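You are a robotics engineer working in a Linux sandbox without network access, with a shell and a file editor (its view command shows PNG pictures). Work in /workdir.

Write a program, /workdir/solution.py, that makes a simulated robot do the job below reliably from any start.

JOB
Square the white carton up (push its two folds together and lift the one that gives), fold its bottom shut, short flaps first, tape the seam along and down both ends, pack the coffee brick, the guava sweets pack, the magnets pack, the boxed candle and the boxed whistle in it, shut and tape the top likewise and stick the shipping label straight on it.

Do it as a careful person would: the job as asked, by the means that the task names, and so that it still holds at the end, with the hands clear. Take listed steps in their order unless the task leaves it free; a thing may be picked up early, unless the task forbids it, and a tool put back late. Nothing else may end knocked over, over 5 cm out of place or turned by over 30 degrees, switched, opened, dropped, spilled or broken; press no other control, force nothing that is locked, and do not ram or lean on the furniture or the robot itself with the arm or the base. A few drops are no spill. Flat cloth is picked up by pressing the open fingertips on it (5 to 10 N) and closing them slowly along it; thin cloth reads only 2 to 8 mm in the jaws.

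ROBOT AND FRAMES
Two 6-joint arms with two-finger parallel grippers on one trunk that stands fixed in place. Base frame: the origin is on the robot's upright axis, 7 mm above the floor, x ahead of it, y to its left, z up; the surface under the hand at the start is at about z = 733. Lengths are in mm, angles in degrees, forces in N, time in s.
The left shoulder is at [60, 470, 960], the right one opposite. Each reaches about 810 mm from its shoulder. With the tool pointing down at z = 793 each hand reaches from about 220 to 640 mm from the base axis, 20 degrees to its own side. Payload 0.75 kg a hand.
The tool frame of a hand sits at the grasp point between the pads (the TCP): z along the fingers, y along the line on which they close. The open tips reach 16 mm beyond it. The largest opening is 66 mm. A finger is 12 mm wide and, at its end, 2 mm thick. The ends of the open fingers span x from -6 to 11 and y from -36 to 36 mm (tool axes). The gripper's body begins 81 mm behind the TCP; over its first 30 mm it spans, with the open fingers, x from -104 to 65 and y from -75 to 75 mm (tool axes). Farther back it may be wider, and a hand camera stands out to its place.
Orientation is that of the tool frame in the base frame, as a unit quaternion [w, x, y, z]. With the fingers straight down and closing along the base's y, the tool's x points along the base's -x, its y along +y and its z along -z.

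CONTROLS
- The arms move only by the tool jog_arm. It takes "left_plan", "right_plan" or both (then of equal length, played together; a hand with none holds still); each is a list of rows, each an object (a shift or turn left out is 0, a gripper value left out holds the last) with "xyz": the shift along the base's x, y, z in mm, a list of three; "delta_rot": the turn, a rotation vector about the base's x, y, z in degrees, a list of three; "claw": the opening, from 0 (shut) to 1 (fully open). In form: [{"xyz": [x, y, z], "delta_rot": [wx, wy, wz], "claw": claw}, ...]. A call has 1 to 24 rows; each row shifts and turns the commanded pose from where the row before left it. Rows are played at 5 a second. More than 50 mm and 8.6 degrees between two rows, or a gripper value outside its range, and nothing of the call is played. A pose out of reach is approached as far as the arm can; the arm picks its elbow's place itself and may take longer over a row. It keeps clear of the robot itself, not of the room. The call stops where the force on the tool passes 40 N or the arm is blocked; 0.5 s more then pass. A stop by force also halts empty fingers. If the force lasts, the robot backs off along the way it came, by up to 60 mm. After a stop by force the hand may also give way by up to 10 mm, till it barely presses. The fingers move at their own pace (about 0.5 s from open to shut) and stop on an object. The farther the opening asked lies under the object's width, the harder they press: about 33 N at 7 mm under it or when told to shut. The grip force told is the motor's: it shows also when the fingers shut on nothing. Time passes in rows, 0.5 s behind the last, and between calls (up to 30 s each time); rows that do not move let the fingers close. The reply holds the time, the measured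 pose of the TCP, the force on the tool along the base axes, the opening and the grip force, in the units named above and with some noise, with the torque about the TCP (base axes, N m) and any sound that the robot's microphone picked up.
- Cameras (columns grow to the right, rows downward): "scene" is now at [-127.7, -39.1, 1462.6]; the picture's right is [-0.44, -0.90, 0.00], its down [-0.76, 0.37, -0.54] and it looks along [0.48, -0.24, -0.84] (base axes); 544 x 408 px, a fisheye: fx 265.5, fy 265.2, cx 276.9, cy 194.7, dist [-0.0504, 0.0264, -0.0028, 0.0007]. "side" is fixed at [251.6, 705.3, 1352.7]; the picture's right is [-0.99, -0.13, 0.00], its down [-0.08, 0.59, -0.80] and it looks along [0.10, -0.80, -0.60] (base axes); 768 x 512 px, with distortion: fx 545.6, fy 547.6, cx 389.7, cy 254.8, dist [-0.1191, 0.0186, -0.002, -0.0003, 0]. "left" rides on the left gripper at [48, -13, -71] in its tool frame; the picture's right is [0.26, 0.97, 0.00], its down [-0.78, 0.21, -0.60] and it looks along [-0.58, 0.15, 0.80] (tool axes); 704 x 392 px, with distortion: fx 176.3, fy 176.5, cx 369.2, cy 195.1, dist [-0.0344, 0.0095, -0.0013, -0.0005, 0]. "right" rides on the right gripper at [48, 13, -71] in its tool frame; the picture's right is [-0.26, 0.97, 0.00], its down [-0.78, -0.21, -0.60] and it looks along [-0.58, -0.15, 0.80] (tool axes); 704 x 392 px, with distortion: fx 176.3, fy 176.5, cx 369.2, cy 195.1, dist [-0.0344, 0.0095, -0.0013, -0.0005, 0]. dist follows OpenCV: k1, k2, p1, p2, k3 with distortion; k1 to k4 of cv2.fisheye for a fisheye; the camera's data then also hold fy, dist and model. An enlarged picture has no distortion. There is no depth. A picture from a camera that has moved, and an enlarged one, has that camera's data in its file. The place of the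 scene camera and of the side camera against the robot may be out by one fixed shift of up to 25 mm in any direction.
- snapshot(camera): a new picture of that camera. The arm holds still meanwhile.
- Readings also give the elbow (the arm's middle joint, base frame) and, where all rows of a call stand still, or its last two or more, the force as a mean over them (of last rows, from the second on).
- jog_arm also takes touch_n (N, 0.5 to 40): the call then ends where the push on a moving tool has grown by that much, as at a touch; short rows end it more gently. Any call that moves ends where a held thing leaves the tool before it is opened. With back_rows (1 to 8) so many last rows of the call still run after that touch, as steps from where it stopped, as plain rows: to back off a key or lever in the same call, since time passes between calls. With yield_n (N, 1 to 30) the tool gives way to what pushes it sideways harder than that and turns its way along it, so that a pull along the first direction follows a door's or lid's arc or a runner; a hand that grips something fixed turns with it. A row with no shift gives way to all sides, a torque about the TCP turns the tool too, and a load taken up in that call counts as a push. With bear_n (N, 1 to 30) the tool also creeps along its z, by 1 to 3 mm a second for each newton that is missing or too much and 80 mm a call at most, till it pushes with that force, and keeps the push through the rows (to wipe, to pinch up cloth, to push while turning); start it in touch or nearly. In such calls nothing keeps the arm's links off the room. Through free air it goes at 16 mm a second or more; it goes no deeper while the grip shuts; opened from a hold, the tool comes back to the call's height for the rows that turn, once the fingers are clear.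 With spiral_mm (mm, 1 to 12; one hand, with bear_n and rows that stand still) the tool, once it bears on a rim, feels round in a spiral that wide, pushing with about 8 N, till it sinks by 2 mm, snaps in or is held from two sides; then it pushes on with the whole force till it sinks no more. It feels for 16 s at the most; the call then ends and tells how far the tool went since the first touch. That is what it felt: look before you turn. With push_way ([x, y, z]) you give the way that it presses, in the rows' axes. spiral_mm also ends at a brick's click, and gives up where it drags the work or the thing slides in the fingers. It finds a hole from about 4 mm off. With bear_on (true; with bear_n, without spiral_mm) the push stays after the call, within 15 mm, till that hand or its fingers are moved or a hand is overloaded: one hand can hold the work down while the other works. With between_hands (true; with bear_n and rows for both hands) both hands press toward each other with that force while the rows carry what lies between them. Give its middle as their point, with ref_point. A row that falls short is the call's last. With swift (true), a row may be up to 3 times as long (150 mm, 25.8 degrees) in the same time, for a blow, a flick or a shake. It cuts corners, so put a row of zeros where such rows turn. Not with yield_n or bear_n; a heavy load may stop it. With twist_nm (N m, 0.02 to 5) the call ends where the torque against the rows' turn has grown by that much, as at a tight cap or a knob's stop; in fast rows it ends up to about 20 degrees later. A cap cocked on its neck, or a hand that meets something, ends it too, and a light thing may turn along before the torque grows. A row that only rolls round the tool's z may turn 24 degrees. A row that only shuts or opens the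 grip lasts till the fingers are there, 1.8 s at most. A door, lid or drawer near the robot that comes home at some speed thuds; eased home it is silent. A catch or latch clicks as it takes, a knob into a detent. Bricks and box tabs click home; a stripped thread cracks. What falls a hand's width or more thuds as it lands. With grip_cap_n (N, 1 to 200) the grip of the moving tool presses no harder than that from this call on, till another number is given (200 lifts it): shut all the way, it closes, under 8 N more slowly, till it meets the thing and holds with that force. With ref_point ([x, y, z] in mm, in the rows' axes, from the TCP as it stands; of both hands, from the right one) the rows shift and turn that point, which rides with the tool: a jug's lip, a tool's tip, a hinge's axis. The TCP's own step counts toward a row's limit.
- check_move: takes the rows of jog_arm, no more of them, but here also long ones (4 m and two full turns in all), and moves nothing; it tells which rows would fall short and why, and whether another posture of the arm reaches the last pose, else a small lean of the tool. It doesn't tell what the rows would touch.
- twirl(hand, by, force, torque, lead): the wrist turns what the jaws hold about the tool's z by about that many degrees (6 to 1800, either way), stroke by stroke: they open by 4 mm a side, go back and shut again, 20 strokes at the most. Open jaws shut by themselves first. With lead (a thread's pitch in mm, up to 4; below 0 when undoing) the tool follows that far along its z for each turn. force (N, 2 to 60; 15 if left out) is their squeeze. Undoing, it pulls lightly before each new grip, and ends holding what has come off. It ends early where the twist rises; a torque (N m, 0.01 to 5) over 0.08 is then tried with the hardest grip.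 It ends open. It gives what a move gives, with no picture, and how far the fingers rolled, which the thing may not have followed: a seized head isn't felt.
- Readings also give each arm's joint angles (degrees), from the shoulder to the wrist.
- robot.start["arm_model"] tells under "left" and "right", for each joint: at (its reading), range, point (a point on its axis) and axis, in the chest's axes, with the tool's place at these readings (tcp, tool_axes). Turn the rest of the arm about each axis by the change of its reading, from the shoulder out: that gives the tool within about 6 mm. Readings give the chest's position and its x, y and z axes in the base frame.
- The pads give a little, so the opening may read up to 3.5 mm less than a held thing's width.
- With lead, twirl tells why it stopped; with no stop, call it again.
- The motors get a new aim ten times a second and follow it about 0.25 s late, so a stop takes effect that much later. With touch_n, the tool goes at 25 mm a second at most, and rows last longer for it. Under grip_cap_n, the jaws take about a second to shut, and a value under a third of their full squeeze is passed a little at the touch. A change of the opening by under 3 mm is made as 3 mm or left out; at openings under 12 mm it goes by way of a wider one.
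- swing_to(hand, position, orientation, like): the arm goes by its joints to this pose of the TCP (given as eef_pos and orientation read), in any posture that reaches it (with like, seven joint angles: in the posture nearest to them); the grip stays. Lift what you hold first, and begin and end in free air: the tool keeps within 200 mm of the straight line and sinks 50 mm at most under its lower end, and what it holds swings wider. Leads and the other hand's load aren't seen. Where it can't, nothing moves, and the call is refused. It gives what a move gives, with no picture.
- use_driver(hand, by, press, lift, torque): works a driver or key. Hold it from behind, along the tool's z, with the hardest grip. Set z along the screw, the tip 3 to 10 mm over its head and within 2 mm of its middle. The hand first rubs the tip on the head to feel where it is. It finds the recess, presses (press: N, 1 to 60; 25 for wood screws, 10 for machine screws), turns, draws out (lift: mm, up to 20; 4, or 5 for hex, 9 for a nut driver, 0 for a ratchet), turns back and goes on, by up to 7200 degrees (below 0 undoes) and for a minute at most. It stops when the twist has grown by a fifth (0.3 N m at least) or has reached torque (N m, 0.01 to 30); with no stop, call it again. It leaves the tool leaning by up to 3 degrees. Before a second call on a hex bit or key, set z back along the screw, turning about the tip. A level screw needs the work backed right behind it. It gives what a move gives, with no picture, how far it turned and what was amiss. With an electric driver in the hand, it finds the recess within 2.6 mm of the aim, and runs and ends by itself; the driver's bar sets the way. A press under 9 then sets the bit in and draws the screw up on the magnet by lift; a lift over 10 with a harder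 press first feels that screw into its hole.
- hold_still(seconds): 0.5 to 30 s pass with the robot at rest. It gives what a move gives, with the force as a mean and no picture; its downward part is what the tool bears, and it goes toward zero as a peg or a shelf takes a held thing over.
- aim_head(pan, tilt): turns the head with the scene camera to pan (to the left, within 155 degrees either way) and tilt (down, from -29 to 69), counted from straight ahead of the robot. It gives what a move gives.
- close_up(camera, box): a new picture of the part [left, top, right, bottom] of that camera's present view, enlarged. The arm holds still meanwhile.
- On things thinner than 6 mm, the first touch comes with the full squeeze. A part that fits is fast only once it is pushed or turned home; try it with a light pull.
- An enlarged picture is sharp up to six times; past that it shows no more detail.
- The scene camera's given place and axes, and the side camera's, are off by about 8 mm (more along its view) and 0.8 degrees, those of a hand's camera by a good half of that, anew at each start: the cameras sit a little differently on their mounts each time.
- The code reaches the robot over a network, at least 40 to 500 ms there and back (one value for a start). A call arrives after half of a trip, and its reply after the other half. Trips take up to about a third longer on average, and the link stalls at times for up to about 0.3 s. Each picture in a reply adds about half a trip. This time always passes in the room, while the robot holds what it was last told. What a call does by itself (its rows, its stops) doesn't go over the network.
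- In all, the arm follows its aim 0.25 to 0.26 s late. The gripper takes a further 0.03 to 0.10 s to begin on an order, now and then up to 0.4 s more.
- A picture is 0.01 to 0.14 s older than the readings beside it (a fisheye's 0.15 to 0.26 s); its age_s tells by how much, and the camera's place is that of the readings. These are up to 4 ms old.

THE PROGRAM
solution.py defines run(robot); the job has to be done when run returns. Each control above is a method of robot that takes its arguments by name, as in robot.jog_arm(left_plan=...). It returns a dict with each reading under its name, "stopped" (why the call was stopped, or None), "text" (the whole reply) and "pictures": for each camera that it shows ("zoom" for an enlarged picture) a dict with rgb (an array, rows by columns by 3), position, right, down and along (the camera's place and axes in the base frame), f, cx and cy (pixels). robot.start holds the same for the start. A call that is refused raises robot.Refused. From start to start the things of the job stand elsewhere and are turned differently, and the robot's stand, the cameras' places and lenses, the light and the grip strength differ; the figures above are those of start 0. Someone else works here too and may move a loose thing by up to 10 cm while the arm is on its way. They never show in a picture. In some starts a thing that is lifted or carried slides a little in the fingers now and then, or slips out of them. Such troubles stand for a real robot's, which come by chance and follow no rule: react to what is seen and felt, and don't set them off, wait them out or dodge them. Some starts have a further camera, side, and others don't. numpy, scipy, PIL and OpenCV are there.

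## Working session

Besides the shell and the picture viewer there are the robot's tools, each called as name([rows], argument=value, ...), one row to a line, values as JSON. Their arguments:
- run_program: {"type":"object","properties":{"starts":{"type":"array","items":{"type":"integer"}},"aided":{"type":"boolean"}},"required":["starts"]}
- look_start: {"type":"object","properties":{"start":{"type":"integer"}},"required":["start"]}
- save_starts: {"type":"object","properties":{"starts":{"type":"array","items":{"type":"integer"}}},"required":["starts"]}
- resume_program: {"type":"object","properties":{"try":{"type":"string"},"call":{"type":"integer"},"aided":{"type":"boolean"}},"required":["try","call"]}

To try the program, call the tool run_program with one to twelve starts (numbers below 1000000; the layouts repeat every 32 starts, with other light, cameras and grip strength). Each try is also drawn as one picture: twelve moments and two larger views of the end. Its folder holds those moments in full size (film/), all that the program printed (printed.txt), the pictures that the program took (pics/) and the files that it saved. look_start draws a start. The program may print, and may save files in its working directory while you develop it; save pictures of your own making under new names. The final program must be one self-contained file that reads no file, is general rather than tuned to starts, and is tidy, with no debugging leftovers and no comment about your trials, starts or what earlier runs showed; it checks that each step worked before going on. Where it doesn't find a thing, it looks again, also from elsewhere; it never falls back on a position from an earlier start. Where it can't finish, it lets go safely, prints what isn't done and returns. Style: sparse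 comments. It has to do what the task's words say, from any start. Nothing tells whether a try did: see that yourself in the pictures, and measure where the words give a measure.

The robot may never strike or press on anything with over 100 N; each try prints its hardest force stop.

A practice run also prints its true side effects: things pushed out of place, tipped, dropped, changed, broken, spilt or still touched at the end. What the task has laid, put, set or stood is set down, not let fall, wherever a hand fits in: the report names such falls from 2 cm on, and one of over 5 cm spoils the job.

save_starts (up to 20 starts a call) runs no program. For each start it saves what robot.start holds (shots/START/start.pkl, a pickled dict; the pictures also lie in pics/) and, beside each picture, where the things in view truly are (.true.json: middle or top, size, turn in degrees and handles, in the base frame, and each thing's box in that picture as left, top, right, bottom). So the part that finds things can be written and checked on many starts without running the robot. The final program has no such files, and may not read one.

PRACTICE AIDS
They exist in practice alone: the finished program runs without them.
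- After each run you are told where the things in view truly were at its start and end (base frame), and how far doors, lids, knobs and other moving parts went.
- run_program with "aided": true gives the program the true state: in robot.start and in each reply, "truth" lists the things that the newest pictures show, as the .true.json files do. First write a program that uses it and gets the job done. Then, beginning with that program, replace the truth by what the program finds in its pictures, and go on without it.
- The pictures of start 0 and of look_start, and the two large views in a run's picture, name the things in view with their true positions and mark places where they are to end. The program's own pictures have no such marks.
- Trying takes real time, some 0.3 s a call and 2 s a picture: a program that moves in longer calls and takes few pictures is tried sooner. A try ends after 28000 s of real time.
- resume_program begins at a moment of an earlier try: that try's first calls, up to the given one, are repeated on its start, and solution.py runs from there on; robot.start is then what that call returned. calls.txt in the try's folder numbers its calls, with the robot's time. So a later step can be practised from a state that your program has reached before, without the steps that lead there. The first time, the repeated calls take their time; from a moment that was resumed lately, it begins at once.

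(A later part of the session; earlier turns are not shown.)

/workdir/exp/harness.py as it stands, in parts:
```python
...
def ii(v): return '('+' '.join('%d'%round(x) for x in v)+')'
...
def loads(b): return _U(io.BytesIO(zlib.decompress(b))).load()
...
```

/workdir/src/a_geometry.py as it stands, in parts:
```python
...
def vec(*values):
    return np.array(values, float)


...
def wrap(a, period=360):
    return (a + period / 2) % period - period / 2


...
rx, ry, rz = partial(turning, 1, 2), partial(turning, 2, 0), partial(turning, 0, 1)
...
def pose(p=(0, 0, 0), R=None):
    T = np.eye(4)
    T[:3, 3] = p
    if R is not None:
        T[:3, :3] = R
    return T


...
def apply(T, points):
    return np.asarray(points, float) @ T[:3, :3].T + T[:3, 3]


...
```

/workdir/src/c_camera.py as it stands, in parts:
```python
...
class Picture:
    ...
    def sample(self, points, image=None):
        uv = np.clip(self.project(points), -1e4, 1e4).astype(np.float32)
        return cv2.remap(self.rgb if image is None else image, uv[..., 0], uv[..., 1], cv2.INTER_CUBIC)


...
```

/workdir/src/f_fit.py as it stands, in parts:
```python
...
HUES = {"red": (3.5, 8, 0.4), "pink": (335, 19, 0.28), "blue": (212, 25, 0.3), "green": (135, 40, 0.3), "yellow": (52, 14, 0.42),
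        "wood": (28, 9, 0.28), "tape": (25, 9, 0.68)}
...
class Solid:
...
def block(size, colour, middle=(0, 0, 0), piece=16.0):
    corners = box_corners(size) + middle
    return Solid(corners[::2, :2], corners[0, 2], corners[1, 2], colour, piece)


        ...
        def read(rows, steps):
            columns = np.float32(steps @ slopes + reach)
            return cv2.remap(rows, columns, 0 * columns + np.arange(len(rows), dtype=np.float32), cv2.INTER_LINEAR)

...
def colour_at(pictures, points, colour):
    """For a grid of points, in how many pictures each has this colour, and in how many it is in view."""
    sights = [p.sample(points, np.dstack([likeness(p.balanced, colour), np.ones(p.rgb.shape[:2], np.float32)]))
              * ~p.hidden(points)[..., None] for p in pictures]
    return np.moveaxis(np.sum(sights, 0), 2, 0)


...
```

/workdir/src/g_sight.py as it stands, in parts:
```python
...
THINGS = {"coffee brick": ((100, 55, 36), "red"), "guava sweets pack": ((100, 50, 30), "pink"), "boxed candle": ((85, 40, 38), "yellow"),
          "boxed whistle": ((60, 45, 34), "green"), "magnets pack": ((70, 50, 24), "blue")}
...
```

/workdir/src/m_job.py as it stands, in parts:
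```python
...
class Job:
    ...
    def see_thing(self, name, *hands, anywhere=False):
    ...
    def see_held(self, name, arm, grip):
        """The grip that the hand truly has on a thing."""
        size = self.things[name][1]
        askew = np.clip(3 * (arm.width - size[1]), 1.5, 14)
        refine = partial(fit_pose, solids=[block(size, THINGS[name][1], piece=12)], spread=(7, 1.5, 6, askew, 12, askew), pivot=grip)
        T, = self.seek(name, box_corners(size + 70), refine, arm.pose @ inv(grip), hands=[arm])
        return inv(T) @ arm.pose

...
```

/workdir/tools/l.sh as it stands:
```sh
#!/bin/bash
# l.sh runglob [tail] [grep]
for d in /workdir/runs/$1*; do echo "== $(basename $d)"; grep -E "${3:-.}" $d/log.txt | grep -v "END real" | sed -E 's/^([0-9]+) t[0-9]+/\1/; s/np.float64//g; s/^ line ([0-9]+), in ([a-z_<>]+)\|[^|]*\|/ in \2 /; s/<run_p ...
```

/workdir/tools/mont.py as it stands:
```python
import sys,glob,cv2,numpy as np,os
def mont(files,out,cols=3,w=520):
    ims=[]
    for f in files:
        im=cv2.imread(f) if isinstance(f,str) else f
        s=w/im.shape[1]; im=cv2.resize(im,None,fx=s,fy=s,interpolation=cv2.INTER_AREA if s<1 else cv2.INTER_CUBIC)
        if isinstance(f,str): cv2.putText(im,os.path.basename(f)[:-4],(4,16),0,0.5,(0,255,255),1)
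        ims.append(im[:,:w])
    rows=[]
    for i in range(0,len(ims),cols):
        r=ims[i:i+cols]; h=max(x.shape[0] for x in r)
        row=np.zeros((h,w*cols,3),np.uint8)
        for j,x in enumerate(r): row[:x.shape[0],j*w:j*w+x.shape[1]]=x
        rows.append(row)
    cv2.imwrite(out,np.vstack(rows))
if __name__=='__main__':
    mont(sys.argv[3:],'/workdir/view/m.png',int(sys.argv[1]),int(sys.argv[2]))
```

```bash
cd /workdir && cat tools/vis.py; cat src/f_fit.py
```

```text
exec(open('/workdir/tools/load.py').read())
def woodof(ps):
    v=np.concatenate([p.rgb.reshape(-1,1,3) for p in ps]); h,s,l=hsv(v); return np.median(v[(h>=10)&(h<=20)&(s>70)&(s<170)&(l>60)],0)
AL,AR=arms()
def prep(p,wood,ql=PARKED,qr=PARKED,wl=66,wr=66,boxes=()):
    p.balanced=np.float32(p.rgb*WOOD/wood); a,b=arm_spheres(AL,ql,wl),arm_spheres(AR,qr,wr); p.spheres=(np.r_[a[0][0],b[0][0]],np.r_[a[1],b[1]]); p.boxes=[PLATFORM,*boxes]; return p
def sheet(ims,n,name='m',k=1):
    ims=[cv2.resize(i,None,fx=k,fy=k,interpolation=cv2.INTER_AREA) for i in ims]
    h,w=max(i.shape[0] for i in ims),max(i.shape[1] for i in ims); ims=[cv2.copyMakeBorder(i,0,h-i.shape[0],0,w-i.shape[1],0) for i in ims]; ims+=[ims[0]*0]*(-len(ims)%n)
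    cv2.imwrite(f'/workdir/view/{name}.png',np.vstack([np.hstack(ims[i:i+n]) for i in range(0,len(ims),n)]))
def again(pat,ims=None):
    """repeats the kept see_* calls with the present code"""
    global SPY
    class S: n=t=0
    for f in sorted(glob.glob('/workdir/runs/'+pat)):
        SPY=S(); (before,looks),SPY.T=loads(open(f,'rb').read()); SPY.fresh=set(SPY.T); SPY.T.setdefault('right wall',{'now':90}); job,m,a,k=loads(before); _RATIO.clear(); _OV.clear()
        def look(c,*_,**__):
            if not looks: raise Failed('no more pictures')
            c,p=looks.pop(0); p.balanced=np.float32(p.rgb*job.body.balance[c]); return p
        job.look=look; job.park=lambda *a:None
        try: v=versus(job,m,a,getattr(Job,m)(job,*a,**k))
        except Failed as e: v=(e,)
        print(f[14:-4].replace('/kp_',' ').replace('start',''),*_RATIO,*v)
        if ims is not None: ims+=_OV
# ---------------------------------------------------------------- fitting shapes to pictures

WOOD = vec(1.32, 1, 0.73)
HUES = {"red": (3.5, 8, 0.4), "pink": (335, 19, 0.28), "blue": (212, 25, 0.3), "green": (135, 40, 0.3), "yellow": (52, 14, 0.42),
        "wood": (28, 9, 0.28), "tape": (25, 9, 0.68)}


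def ramp(value, width):
    return np.clip(0.5 + value / width, 0, 1)


def likeness(rgb, colour):
    """From 0 to 1, for colours balanced so that the table's wood is WOOD."""
    h, s, v = np.moveaxis(cv2.cvtColor(np.float32(rgb), cv2.COLOR_RGB2HSV), -1, 0)
    if colour in HUES:
        hue, within, least = HUES[colour]
        h = h + 30 * (s - 0.55) * (colour == "yellow")  # in shade only its saturation tells yellow from wood
        return ramp(within - np.abs(wrap(h - hue)), 5) * ramp(s - least, 0.12) * ramp(v - 0.14, 0.08)
    if colour == "table":
        return np.maximum(likeness(rgb, "wood"), likeness(rgb, "grey") / 2)
    if colour == "not wood":
        return 1 - likeness(rgb, "wood") * (1 - likeness(rgb, "tape"))
    return {"grey": ramp(0.3 - s, 0.2) * ramp(v - 0.4, 0.3), "white": ramp(0.2 - s, 0.15) * ramp(v - 1, 0.4),
            "black": ramp(0.75 - v - 0.7 * s, 0.25)}[colour]


class Solid:
    """A prism over a convex outline, with its edges cut into short pieces."""

    def __init__(self, outline, low, high, colour, piece=16.0):
        outline = np.float32(outline)
        outline = np.c_[cv2.convexHull(outline)[:, 0], np.zeros(len(cv2.convexHull(outline)))]
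        following = np.roll(outline, -1, 0)
        outward = np.cross(following - outline, Z)
        outward /= norm(outward, axis=1)[:, None]
        self.colour = colour
        self.normals, self.levels = np.r_[outward, [Z, -Z]], np.r_[(outward * outline).sum(1), high, -low]
        edges = [(a + z * Z, b + z * Z) for z in (low, high) for a, b in zip(outline, following)]
        edges += [(a + low * Z, a + high * Z) for a in outline]
        cuts = [np.linspace(a, b, int(np.ceil(norm(b - a) / piece)) + 1) for a, b in edges if norm(b - a) > 5]
        self.pieces = np.concatenate([np.stack([c[:-1], c[1:]], 1) for c in cuts])

    def hit(self, T, eye, rays):
        """How far along each ray it is met, and on which face."""
        slopes = rays @ (T[:3, :3] @ self.normals.T) + 1e-9
        t = (self.levels - self.normals @ apply(inv(T), eye)) / slopes
        entering = np.where(slopes < 0, t, -np.inf)
        first = entering.max(-1)
        return np.where((first > 0) & (first <= np.where(slopes > 0, t, np.inf).min(-1)), first, 9.0), entering.argmax(-1)


def block(size, colour, middle=(0, 0, 0), piece=16.0):
    corners = box_corners(size) + middle
    return Solid(corners[::2, :2], corners[0, 2], corners[1, 2], colour, piece)


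def circle(x, y, radius, corners=24):
    return np.array([(x + radius * cos(a), y + radius * sin(a)) for a in np.arange(corners) * 360 / corners])


def edge_evidence(picture, solids, poses, reach):
    """The pieces of edge in view (solid, place on it, normal in the picture), and how well each shows at each offset."""
    owner = np.concatenate([[k] * len(s.pieces) for k, s in enumerate(solids)])
    local = np.concatenate([s.pieces for s in solids])
    ends = np.concatenate([apply(T, s.pieces) for s, T in zip(solids, poses)])
    rays = ends.mean(1) - picture.eye
    uv = picture.project(ends)
    keep = (norm(uv[:, 1] - uv[:, 0], axis=1) > 3) & np.all((uv > 4) & (uv < vec(*picture.rgb.shape[1::-1]) - 5), (1, 2))
    keep &= ~picture.hidden(ends.mean(1))
    for s, T in zip(solids, poses):
        keep[keep] = s.hit(T, picture.eye, rays[keep])[0] > 1 - 1.5 / norm(rays[keep], axis=1)
    owner, local, ends, rays, uv = [a[keep] for a in (owner, local, ends, rays, uv)]
    across = np.cross(ends[:, 1] - ends[:, 0], rays)
    across *= 0.8 / norm(across, axis=1)[:, None]
    depth, face = np.swapaxes([s.hit(T, picture.eye, np.stack([rays - across, rays + across])) for s, T in zip(solids, poses)], 0, 1)
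    front = depth.argmin(0)
    faces = np.concatenate([s.normals @ T[:3, :3].T for s, T in zip(solids, poses)])
    facing = faces[np.cumsum([0] + [len(s.normals) for s in solids])[front] + np.take_along_axis(face, front[None], 0)[0].astype(int)]
    depth = depth.min(0)
    colours = np.where(depth < 9, np.array([s.colour for s in solids])[front], "")
    step = ((depth[0, :, None] * (rays - across) - depth[1, :, None] * (rays + across)) * facing[0]).sum(1)
    keep = (colours[0] != colours[1]) | ((facing[0] * facing[1]).sum(1) < 0.85) | (np.abs(step) > 2.5)
    if not keep.any():
        return None
    normal = (uv[:, 1] - uv[:, 0])[:, ::-1] * [1, -1]
    normal *= (np.sign((normal * (picture.project(ends[:, 0] + across) - uv[:, 0])).sum(1)) / norm(normal, axis=1))[:, None]
    along = np.linspace(uv[keep, 0], uv[keep, 1], 7)[1:-1, :, None] + normal[keep, None] * np.arange(-reach - 5, reach + 6)[:, None]
    strips = np.mean([cv2.remap(picture.balanced, np.float32(a), None, cv2.INTER_LINEAR, borderMode=cv2.BORDER_REPLICATE) for a in along], 0)
    light = np.log(strips + 0.15)
    contrast = norm(light[:, 6:-4] - light[:, 4:-6], axis=2)
    evidence = contrast / (contrast + 0.25)
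    for colour in set(colours.ravel()) - {""}:
        sums = np.cumsum(likeness(strips, colour), 1)
        rise = (sums[:, 9:-1] - sums[:, 5:-5] - sums[:, 4:-6] + sums[:, :-10]) / 4
        evidence += 0.7 * np.maximum(rise * (1.0 * (colours[1, keep] == colour) - (colours[0, keep] == colour))[:, None], -0.2)
    return owner[keep], local[keep].mean(1), normal[keep], np.float32(evidence)


def fit(pictures, solids, model, spread, start=None):
    """The values, near 0 by their spread, for which model() poses the solids as the pictures show them.

    Returns them with the number of pieces of edge that bear them out, and the number in view."""
    random = np.random.default_rng(0)
    spread = vec(*spread)
    x, found = np.zeros(len(spread)) if start is None else start / spread, np.zeros(0)
    for width, reach, smooth in ((1, 60, 2.5), (0.4, 24, 1.5), (0.12, 8, 0.7)):
        poses = np.array([model(spread * (x + d)) for d in np.r_[[0 * x], 0.01 * np.eye(len(x))]])
        slopes, rows = [], []
        for picture in pictures:
            seen = edge_evidence(picture, solids, poses[0], reach)
            if seen:
                owner, local, normal, evidence = seen
                uv = picture.project(np.einsum("knij,nj->kni", poses[:, owner, :3], np.c_[local, np.ones(len(local))]))
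                slopes.append(((uv[1:] - uv[0]) * normal).sum(2) / 0.01)
                rows.append(evidence)
        if not rows:
            return spread * x, 0, 0
        slopes, rows = np.hstack(slopes), np.vstack(rows)

        def read(rows, steps):
            columns = np.float32(steps @ slopes + reach)
            return cv2.remap(rows, columns, 0 * columns + np.arange(len(rows), dtype=np.float32), cv2.INTER_LINEAR)

        best, steps = 0 * x, width * random.normal(size=(1500, len(x)))
        for k in range(9):
            scores = read(cv2.GaussianBlur(rows, (31, 1), smooth * max(2 - k / 3, 1)), steps).sum(1) - 0.5 * ((x + steps) ** 2).sum(1)
            elite = steps[np.argsort(-scores)[:40]]
            best, (a, b, c) = elite[0], elite[random.integers(40, size=(3, 400))]
            steps = np.r_[elite, [0 * x], a + (0.6 * (b - c) + 0.03 * width * random.normal(size=a.shape)) * (random.random(a.shape) < 0.8)]
        x, found = x + best, read(cv2.dilate(rows, np.ones((1, 3))), best[None])[0]
    inner = [(0.8 * s.pieces + 0.2 * s.pieces.mean((0, 1)), T) for s, T in zip(solids, model(spread * x)) if s.colour == solids[0].colour]
    shown, seen = colour_at(pictures, np.concatenate([apply(T, points) for points, T in inner]), solids[0].colour)
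    return spread * x, int((found > 0.55).sum() * (shown.sum() >= 0.2 * seen.sum())), len(found)


def colour_at(pictures, points, colour):
    """For a grid of points, in how many pictures each has this colour, and in how many it is in view."""
    sights = [p.sample(points, np.dstack([likeness(p.balanced, colour), np.ones(p.rgb.shape[:2], np.float32)]))
              * ~p.hidden(points)[..., None] for p in pictures]
    return np.moveaxis(np.sum(sights, 0), 2, 0)


def candidates(pictures, plan, outlines, turns, count=1, allowed=True, share=0.08):
    """The poses on a plan at which the outlines best cover their colours, and little around them does."""
    half = int(max(norm(outline, axis=1).max() for outline in outlines.values()) / plan.cell) + 6
    scores = np.zeros((len(turns), *plan.points.shape[:2]), np.float32)
    for colour, outline in outlines.items():
        shown, seen = colour_at(pictures, plan.points, colour)
        signs = np.float32((shown * allowed - share * seen) / np.maximum(seen, 1))
        for score, turn in zip(scores, turns):
            corners = np.int32(np.round(outline @ rz(turn)[:2, :2].T / plan.cell + half))
            pattern = cv2.fillConvexPoly(np.zeros((2 * half + 1,) * 2, np.float32), cv2.convexHull(corners[:, ::-1].copy()), 1)
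            kernel = (1.7 * pattern - 0.7 * cv2.dilate(pattern, np.ones((9, 9)))) / pattern.sum()
            score += cv2.filter2D(signs, -1, kernel, borderType=cv2.BORDER_CONSTANT)
    score, found = np.where(allowed, scores.max(0), -1), []
    for _ in range(count):
        cell = np.unravel_index(score.argmax(), score.shape)
        found.append(pose(plan.points[cell], rz(turns[scores.argmax(0)[cell]])))
        cv2.circle(score, cell[::-1], half // 2 + 4, -1, -1)
    return found
```

```bash
cd /workdir && cat > /tmp/a.py <<'E'
exec(open('/workdir/tools/vis.py').read())
for f in sorted(glob.glob('/workdir/runs/08[5-9]*/kp_*see_thing.pkl')+glob.glob('/workdir/runs/08[5-9]*/kp_*see_held.pkl')):
    class S: n=t=0
    SPY=S()
    try: (before,looks),T=loads(open(f,'rb').read()); job,m,a,k=loads(before)
    except Exception as e: continue
    n=a[0]
    if n not in T or len(looks)!=2 or looks[1][0]=='scene' or T[n]['tilt']>3: continue
    size=vec(*THINGS[n][0]); P=pose(T[n]['centre'],rz(T[n]['yaw']))
    s=block(size,'',piece=12); pts=apply(P,0.8*s.pieces)
    out=[]
    for c,p in looks:
        p.balanced=np.float32(p.rgb*job.body.balance[c]); sh,se=colour_at([p],pts,THINGS[n][1])
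        h=cv2.cvtColor(p.sample(pts,p.balanced),cv2.COLOR_RGB2HSV).reshape(-1,3); h=h[h[:,1]>.3]
        out.append('%s %.2f h%s s%.2f v%.2f'%(c[0],sh.sum()/max(se.sum(),1),ii(np.percentile(wrap(h[:,0]-HUES[THINGS[n][1]][0]),[25,50,75])) if len(h) else '',np.median(h[:,1]),np.median(h[:,2])))
    print(f[14:33],n[:9],*out)
E
python3 /tmp/a.py 2>&1 | sort -k2,3 | head -50
```

```text
089_start29/kp_0372 boxed can s 0.63 h(-21 -15 -12) s0.67 v0.90 l 0.46 h(-9 -8 -7) s0.49 v1.75
085_start0/kp_0047_ boxed whi s 0.56 h(-31 -13 -4) s0.51 v0.36 r 0.53 h(-16 -5 -4) s0.42 v0.98
085_start0/kp_0054_ boxed whi s 0.81 h(-89 -19 -8) s0.54 v0.22 r 0.42 h(-22 -17 -13) s0.55 v0.28
085_start0/kp_0060_ boxed whi s 0.66 h(-13 -6 -4) s0.40 v0.66 r 0.37 h(-25 -11 -7) s0.37 v0.78
085_start0/kp_0065_ boxed whi s 0.68 h(-12 -5 -3) s0.42 v0.65 l 0.46 h(-14 -8 -6) s0.39 v0.69
085_start0/kp_0074_ boxed whi s 0.81 h(-104 -21 -12) s0.61 v0.21 l 0.47 h(-21 -14 -8) s0.55 v0.35
085_start0/kp_0080_ boxed whi s 0.41 h(-17 -7 -5) s0.52 v0.43 l 0.43 h(-21 -9 -7) s0.40 v0.97
089_start29/kp_0392 boxed whi s 0.64 h(-28 -21 -6) s0.52 v0.36 l 0.57 h(-21 -5 -3) s0.41 v0.98
085_start0/kp_0083_ coffee br s 0.51 h(-3 -1 1) s0.73 v0.27 l 0.50 h(-2 -1 0) s0.69 v1.25
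085_start0/kp_0094_ coffee br s 0.70 h(-2 0 6) s0.81 v0.43 l 0.49 h(-1 0 3) s0.78 v0.69
085_start0/kp_0100_ coffee br s 0.54 h(-1 -1 0) s0.81 v0.64 l 0.62 h(-1 1 3) s0.62 v1.01
087_start20/kp_0055 coffee br s 0.22 h(-2 -1 7) s0.67 v0.68 l 0.66 h(-3 -1 1) s0.69 v1.00
089_start29/kp_0311 coffee br s 0.28 h(-1 12 22) s0.48 v1.03 l 0.47 h(-2 -1 0) s0.63 v0.99
089_start29/kp_0331 coffee br s 0.53 h(-2 0 9) s0.75 v0.36 l 0.42 h(-1 0 2) s0.53 v1.33
089_start29/kp_0352 guava swe s 0.49 h(6 10 24) s0.55 v0.81 l 0.57 h(0 1 4) s0.45 v1.65
085_start0/kp_0103_ magnets p s 0.83 h(7 8 10) s0.53 v1.15 l 0.40 h(8 9 10) s0.54 v1.34
085_start0/kp_0112_ magnets p s 0.43 h(7 10 171) s0.49 v0.14 l 0.74 h(9 11 12) s0.54 v0.93
085_start0/kp_0118_ magnets p s 0.49 h(7 8 10) s0.59 v0.82 l 0.47 h(9 9 10) s0.45 v1.27
085_start3/kp_0049_ magnets p s 0.61 h(8 8 11) s0.58 v0.77 l 0.35 h(8 8 9) s0.60 v1.15
086_start3/kp_0049_ magnets p s 0.69 h(7 8 9) s0.59 v1.41 l 0.74 h(8 8 9) s0.60 v1.33
086_start3/kp_0058_ magnets p s 0.62 h(8 9 146) s0.69 v0.43 l 0.39 h(8 9 10) s0.66 v0.69
086_start3/kp_0064_ magnets p s 0.71 h(8 8 9) s0.67 v0.85 l 0.45 h(9 12 14) s0.50 v0.83
087_start3/kp_0049_ magnets p s 0.57 h(8 9 10) s0.58 v0.69 l 0.36 h(8 8 9) s0.62 v1.27
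087_start3/kp_0059_ magnets p s 0.57 h(7 9 127) s0.73 v0.25 l 0.42 h(9 10 14) s0.70 v0.51
087_start3/kp_0065_ magnets p s 0.58 h(8 9 12) s0.69 v0.62 l 0.34 h(8 10 12) s0.58 v0.80
089_start29/kp_0413 magnets p s 0.49 h(8 10 55) s0.56 v0.67 l 0.28 h(8 9 9) s0.50 v1.27
```

```bash
cd /workdir && d=runs/089_start29; python3 tools/mont.py 2 560 $d/o_0311_*.jpg; W=220 tools/l.sh 089_start29 400 | awk '$1>=305 && $1<=332' | head -20; grep "see_thing.*coffee" $d/log.txt | head -3
```

```text
311 see_thing 0/85! FAILED
311 TROUBLE the coffee brick is not to be seen fill:2202>pack_one:2089>pick:1985>see_thing:1308
316 see_carton 105/118 at (345 15 96) err (3 -1 0 0) skew -2 (2 0 1 3) W88? B[90? 90? 90? 90?] T[0 0 1? 1?]
317 see_label 68/68 (-0 -1 1; -0.2)
318 see_gun 151/160 (0 -0 -0; 0.5)
323 see_thing 11/32! 51/51 coffee br (-0 0 -0; -0.0) (55 36)
325 see_thing 20/36! 39/39 guava swe (-1 0 -0; -0.0) (50 30)
326 see_thing 48/48 boxed can (0 1 0; -0.3) (40 38)
327 see_thing 36/36 boxed whi (0 0 -0; 1.6) (45 34)
328 see_thing 32/32 magnets p (-1 -1 -0; 0.3) (50 24)
328 plan coffee br l (0, 20) 0
331 see_thing 76/76 coffee br (-1 0 0; -0.5) (55 36)
40 t66 see_thing 42/45 coffee br (1 0 -3; -0.3) (55 36)
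98 t158 see_thing 42/45 coffee br (-1 -1 -0; 0.5) (55 36)
323 t641 see_thing 11/32! 51/51 coffee br (-0 0 -0; -0.0) (55 36)
```

View /workdir/view/m.png

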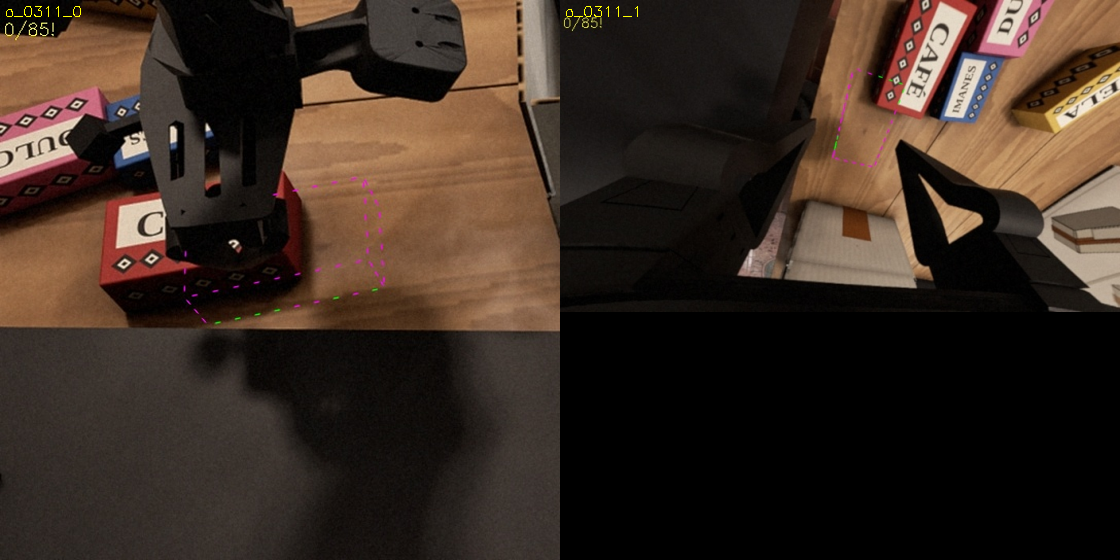

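```bash
cd /workdir && W=160 tools/l.sh 089_start29 400 | awk '$1>=228 && $1<=304' ; cat tools/dryall.py tools/fake.py tools/d.sh tools/dry.py
```

```text
240 see_carton 87/116 at (358 -129 107) err (0 -2 0 1) skew 4 (90 90 90 90) W88 B[89 90 71 85] T[0 0? 0? 1?]
241 aim (-161 0 -48) read (-160 -2 -48) true (-162 -22 -40) F (-1 -1 1) 16.50 (0 2 -1)
246 see_held_gun 100/122 roller err (4 -5 -4) slid (8 -5 6 1 -5 0) 16.50
247 aim (-138 0 -48) read (-140 0 -42) true (-133 3 -38) F (-2 -6 -8) 16.50 (0 2 -1)
248 TEXT ['heard: rip, rip']
248 aim (-128 0 -5) read (-127 -1 4) true (-129 8 4) F (-6 -1 -8) 17.20 (0 2 -1)
250 aim (-106 0 26) read (-107 1 30) true (-101 9 31) F (-3 4 -6) 16.30 (-1 2 -1)
255 see_held_gun 94/113 roller err (3 -5 -3) slid (-4 1 3 3 4 1) 16.30
256 aim (-106 0 12) read (-106 3 13) true (-100 3 16) F (-1 -1 2) 16.30 (-1 1 -1)
257 TEXT ['heard: rip, rip']
257 aim (-35 0 12) read (-44 3 9) true (-38 3 12) F (-6 2 5) 16.30 (-1 1 -1)
258 easiest left (130, 35, -40) 14.28 (39 42 57 56 80 -54) 
262 TEXT ['heard: rip, rip, rip, rip']
263 TEXT ['heard: rip']
263 aim (120 0 12) read (112 5 12) true (118 7 11) F (-7 3 3) 16.30 (-2 2 -1)
265 aim (144 0 -4) read (143 6 -4) true (150 11 -8) F (2 -2 -2) 16.30 (-2 2 -1)
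270 see_held_gun 113/130 roller err (-1 -5 4) slid (4 8 -10 0 -1 -2) 16.30
271 aim (138 0 -4) read (138 -3 -8) true (143 -4 -12) F (15 -5 -4) 16.30 (-2 2 -1)
272 TEXT ['heard: rip, rip']
272 aim (128 0 -36) read (129 -3 -31) true (141 5 -40) F (7 0 -1) 16.70 (-2 2 -1)
273 TEXT ['heard: rip, snap']
273 aim (128 0 -36) read (129 -3 -41) true (141 7 -47) F (17 -5 -6) 16.80 (-2 2 -1)
274 aim (161 0 70) read (163 -4 65) true (173 4 62) F (5 -2 -6) 16.50 (-2 2 -1)
276 CHECKPOINT tape1 real 685
276 easiest right (0, -12) 12.14 (20 11 97 159 -67 -11) 
284 see_gun 103/111 (0 -0 -0; 0.9)
285 CHECKPOINT back1 real 717
285 easiest left (105,) 13.83 (47 35 125 155 71 -67) 
285 easiest right (330,) 10.59 (-1 41 100 -105 -94 8) 
288 see_carton 112/136 at (358 -130 107) err (2 -2 0 1) skew 3 (90 90 90 90) W88 B[90 90 90? 90] T[0 0 0? 1?]
294 see_carton 91/99 at (348 19 97) err (0 -1 0 0) skew 2 (90 90 90 90) W88 B[90 90 90? 90] T[0 0 0? 1?]
294 easiest left (225,) 10.99 (18 32 137 117 80 -35) 
294 easiest right (135,) 13.77 (19 40 108 -86 -82 77) 
297 see_carton 80/100 at (348 17 97) err (0 -3 0 0) skew 1 (90 90 90 90) W88 B[90 90 90? 90?] T[0 0 0? 1]
303 see_carton 107/120 at (345 15 96) err (2 -1 0 0) skew -2 (1 0 1 2) W88 B[90 90 90? 90] T[0 0 0? 1?]
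304 CHECKPOINT flip real 769
304 plan coffee br l (180, 10) 2
import os; os.environ['OMP_NUM_THREADS']=os.environ['OPENBLAS_NUM_THREADS']='1'
exec(open('/workdir/tools/load.py').read()); exec(open('/workdir/tools/fake.py').read())
J=pickle.load(open('/workdir/shots/jobs.pkl','rb')); V='-v' in sys.argv
def mk(s):
    global SPY
    SPY=Fake(); SPY.T={}; _LOG.clear(); b=Body(type('R',(),{'start':start(s)}))
    for a in b.arms: a.aim=PARKED
    b.call('x'); job=Job(b,0); vars(job).update(pickle.loads(pickle.dumps(J[s]))); choose_places(job); return job
def one(s):
    job=mk(s); t0=time.time(); out=''
    for name,f in STEPS[:int(os.environ.get('STOP',99))]:
        n=len(_LOG); t1=time.time()
        try: f(job)
        except Exception as e:
            fr=[x for x in traceback.extract_tb(e.__traceback__)[1:] if not isinstance(e,Failed) or x.filename[13]>'m']; out+=f' FAIL {name}: {e!r} '+'>'.join(f'{x.name}:{x.lineno}' for x in fr[-3:]); break
        finally:
            low=[float(re.search(r'\) (-?[\d.]+) \(',l)[1]) for l in _LOG[n:] if 'easiest' in l]; k=sum('aside' in l for l in _LOG[n:])
            if low and min(low)<-2: out+=' %s%.0f'%(name,min(low))
            if k: out+=f' {name}+{k}'
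            if time.time()-t1>15: out+=' %s %.0fs'%(name,time.time()-t1)
    return f'{s}: {SPY.n}c'+out+''.join(l[l.index(' ['):] for l in _LOG if 'plan left' in l and '[]' not in l)+V*('\n'+str(job.places)+'\n'+'\n'.join(l for l in _LOG if 'easiest' in l or 'plan' in l))
import re,multiprocessing
if __name__=='__main__':
    with multiprocessing.Pool(2) as P:
        for r in P.imap(one,[int(a) for a in sys.argv[1:] if a!='-v'] or range(32)): print(r,flush=True)
class Fake:
    last={"text":""};n=0;t=0;fresh=set();Refused=KeyError
    def __getattr__(s,k): return lambda **kw:{'stopped':None}
class Any(np.float64):
    def __lt__(s,o): return o>3
    def __gt__(s,o): return True
    __mul__=__rmul__=lambda s,o:3.
    def __sub__(s,o): return s
def _call(self,control,**kw):
    SPY.n+=1
    for a in self.arms:
        a.read_q=a.aim-a.error; a.read_pose=a.forward(a.read_q); a.width=a.opening or Any(10)
    return {'stopped':None,'text':'heard rip snap'}
Body.call=_call
def _seek(s,name,span,refine,expected,*a,**k): SPY.n+=1; return [expected,s.skew,s.upper] if name=='carton' else [s.things[name][1],expected] if a and name in s.things else [expected]
Job.seek=_seek
for _m in list(vars(TJob)):
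    if _m.startswith('see_'): delattr(TJob,_m)
for _m in list(globals()):
    if _m.startswith('trace_') or _m in('shot','keep','checkpoint'): globals()[_m]=lambda *a,**k:None
#!/bin/bash
cd /workdir; python3 tools/build.py "$@" && python3 tools/dry.py $V | awk '{$1=$1};1' | tr '\n' ';' | sed 's/min|q4|/m/g; s/\. / /g; s/[0-9]* t0 //g; s/np.float64//g; s/\(\.[0-9]\)[0-9]*/\1/g'
# runs solution.py's main from its checkpoint on a robot that follows perfectly
import sys,traceback
exec(compile(open('/workdir/solution.py').read(),'solution.py','exec'),globals())
exec(open('/workdir/tools/fake.py').read())
SPY=Fake(); state,SPY.T=loads(base64.b64decode(RESUME[0]))
try: main(SPY,state); print('dry ok',SPY.n,'calls',*[l for l in _LOG if '-v' in sys.argv and('easiest' in l or 'plan' in l)],sep='\n ')
except Exception:
    print(''.join(l[:200] for l in traceback.format_exc().splitlines(True)[3:] if l.strip()[:1] not in '~^')); print(*[l for l in _LOG[:-1] if 'easiest' in l or 'plan' in l][-3:],_LOG[-1:],sep='\n'); open('/workdir/solution.py','w').write('def run(robot): print("dry run failed")\nraise SystemExit\n(')
```

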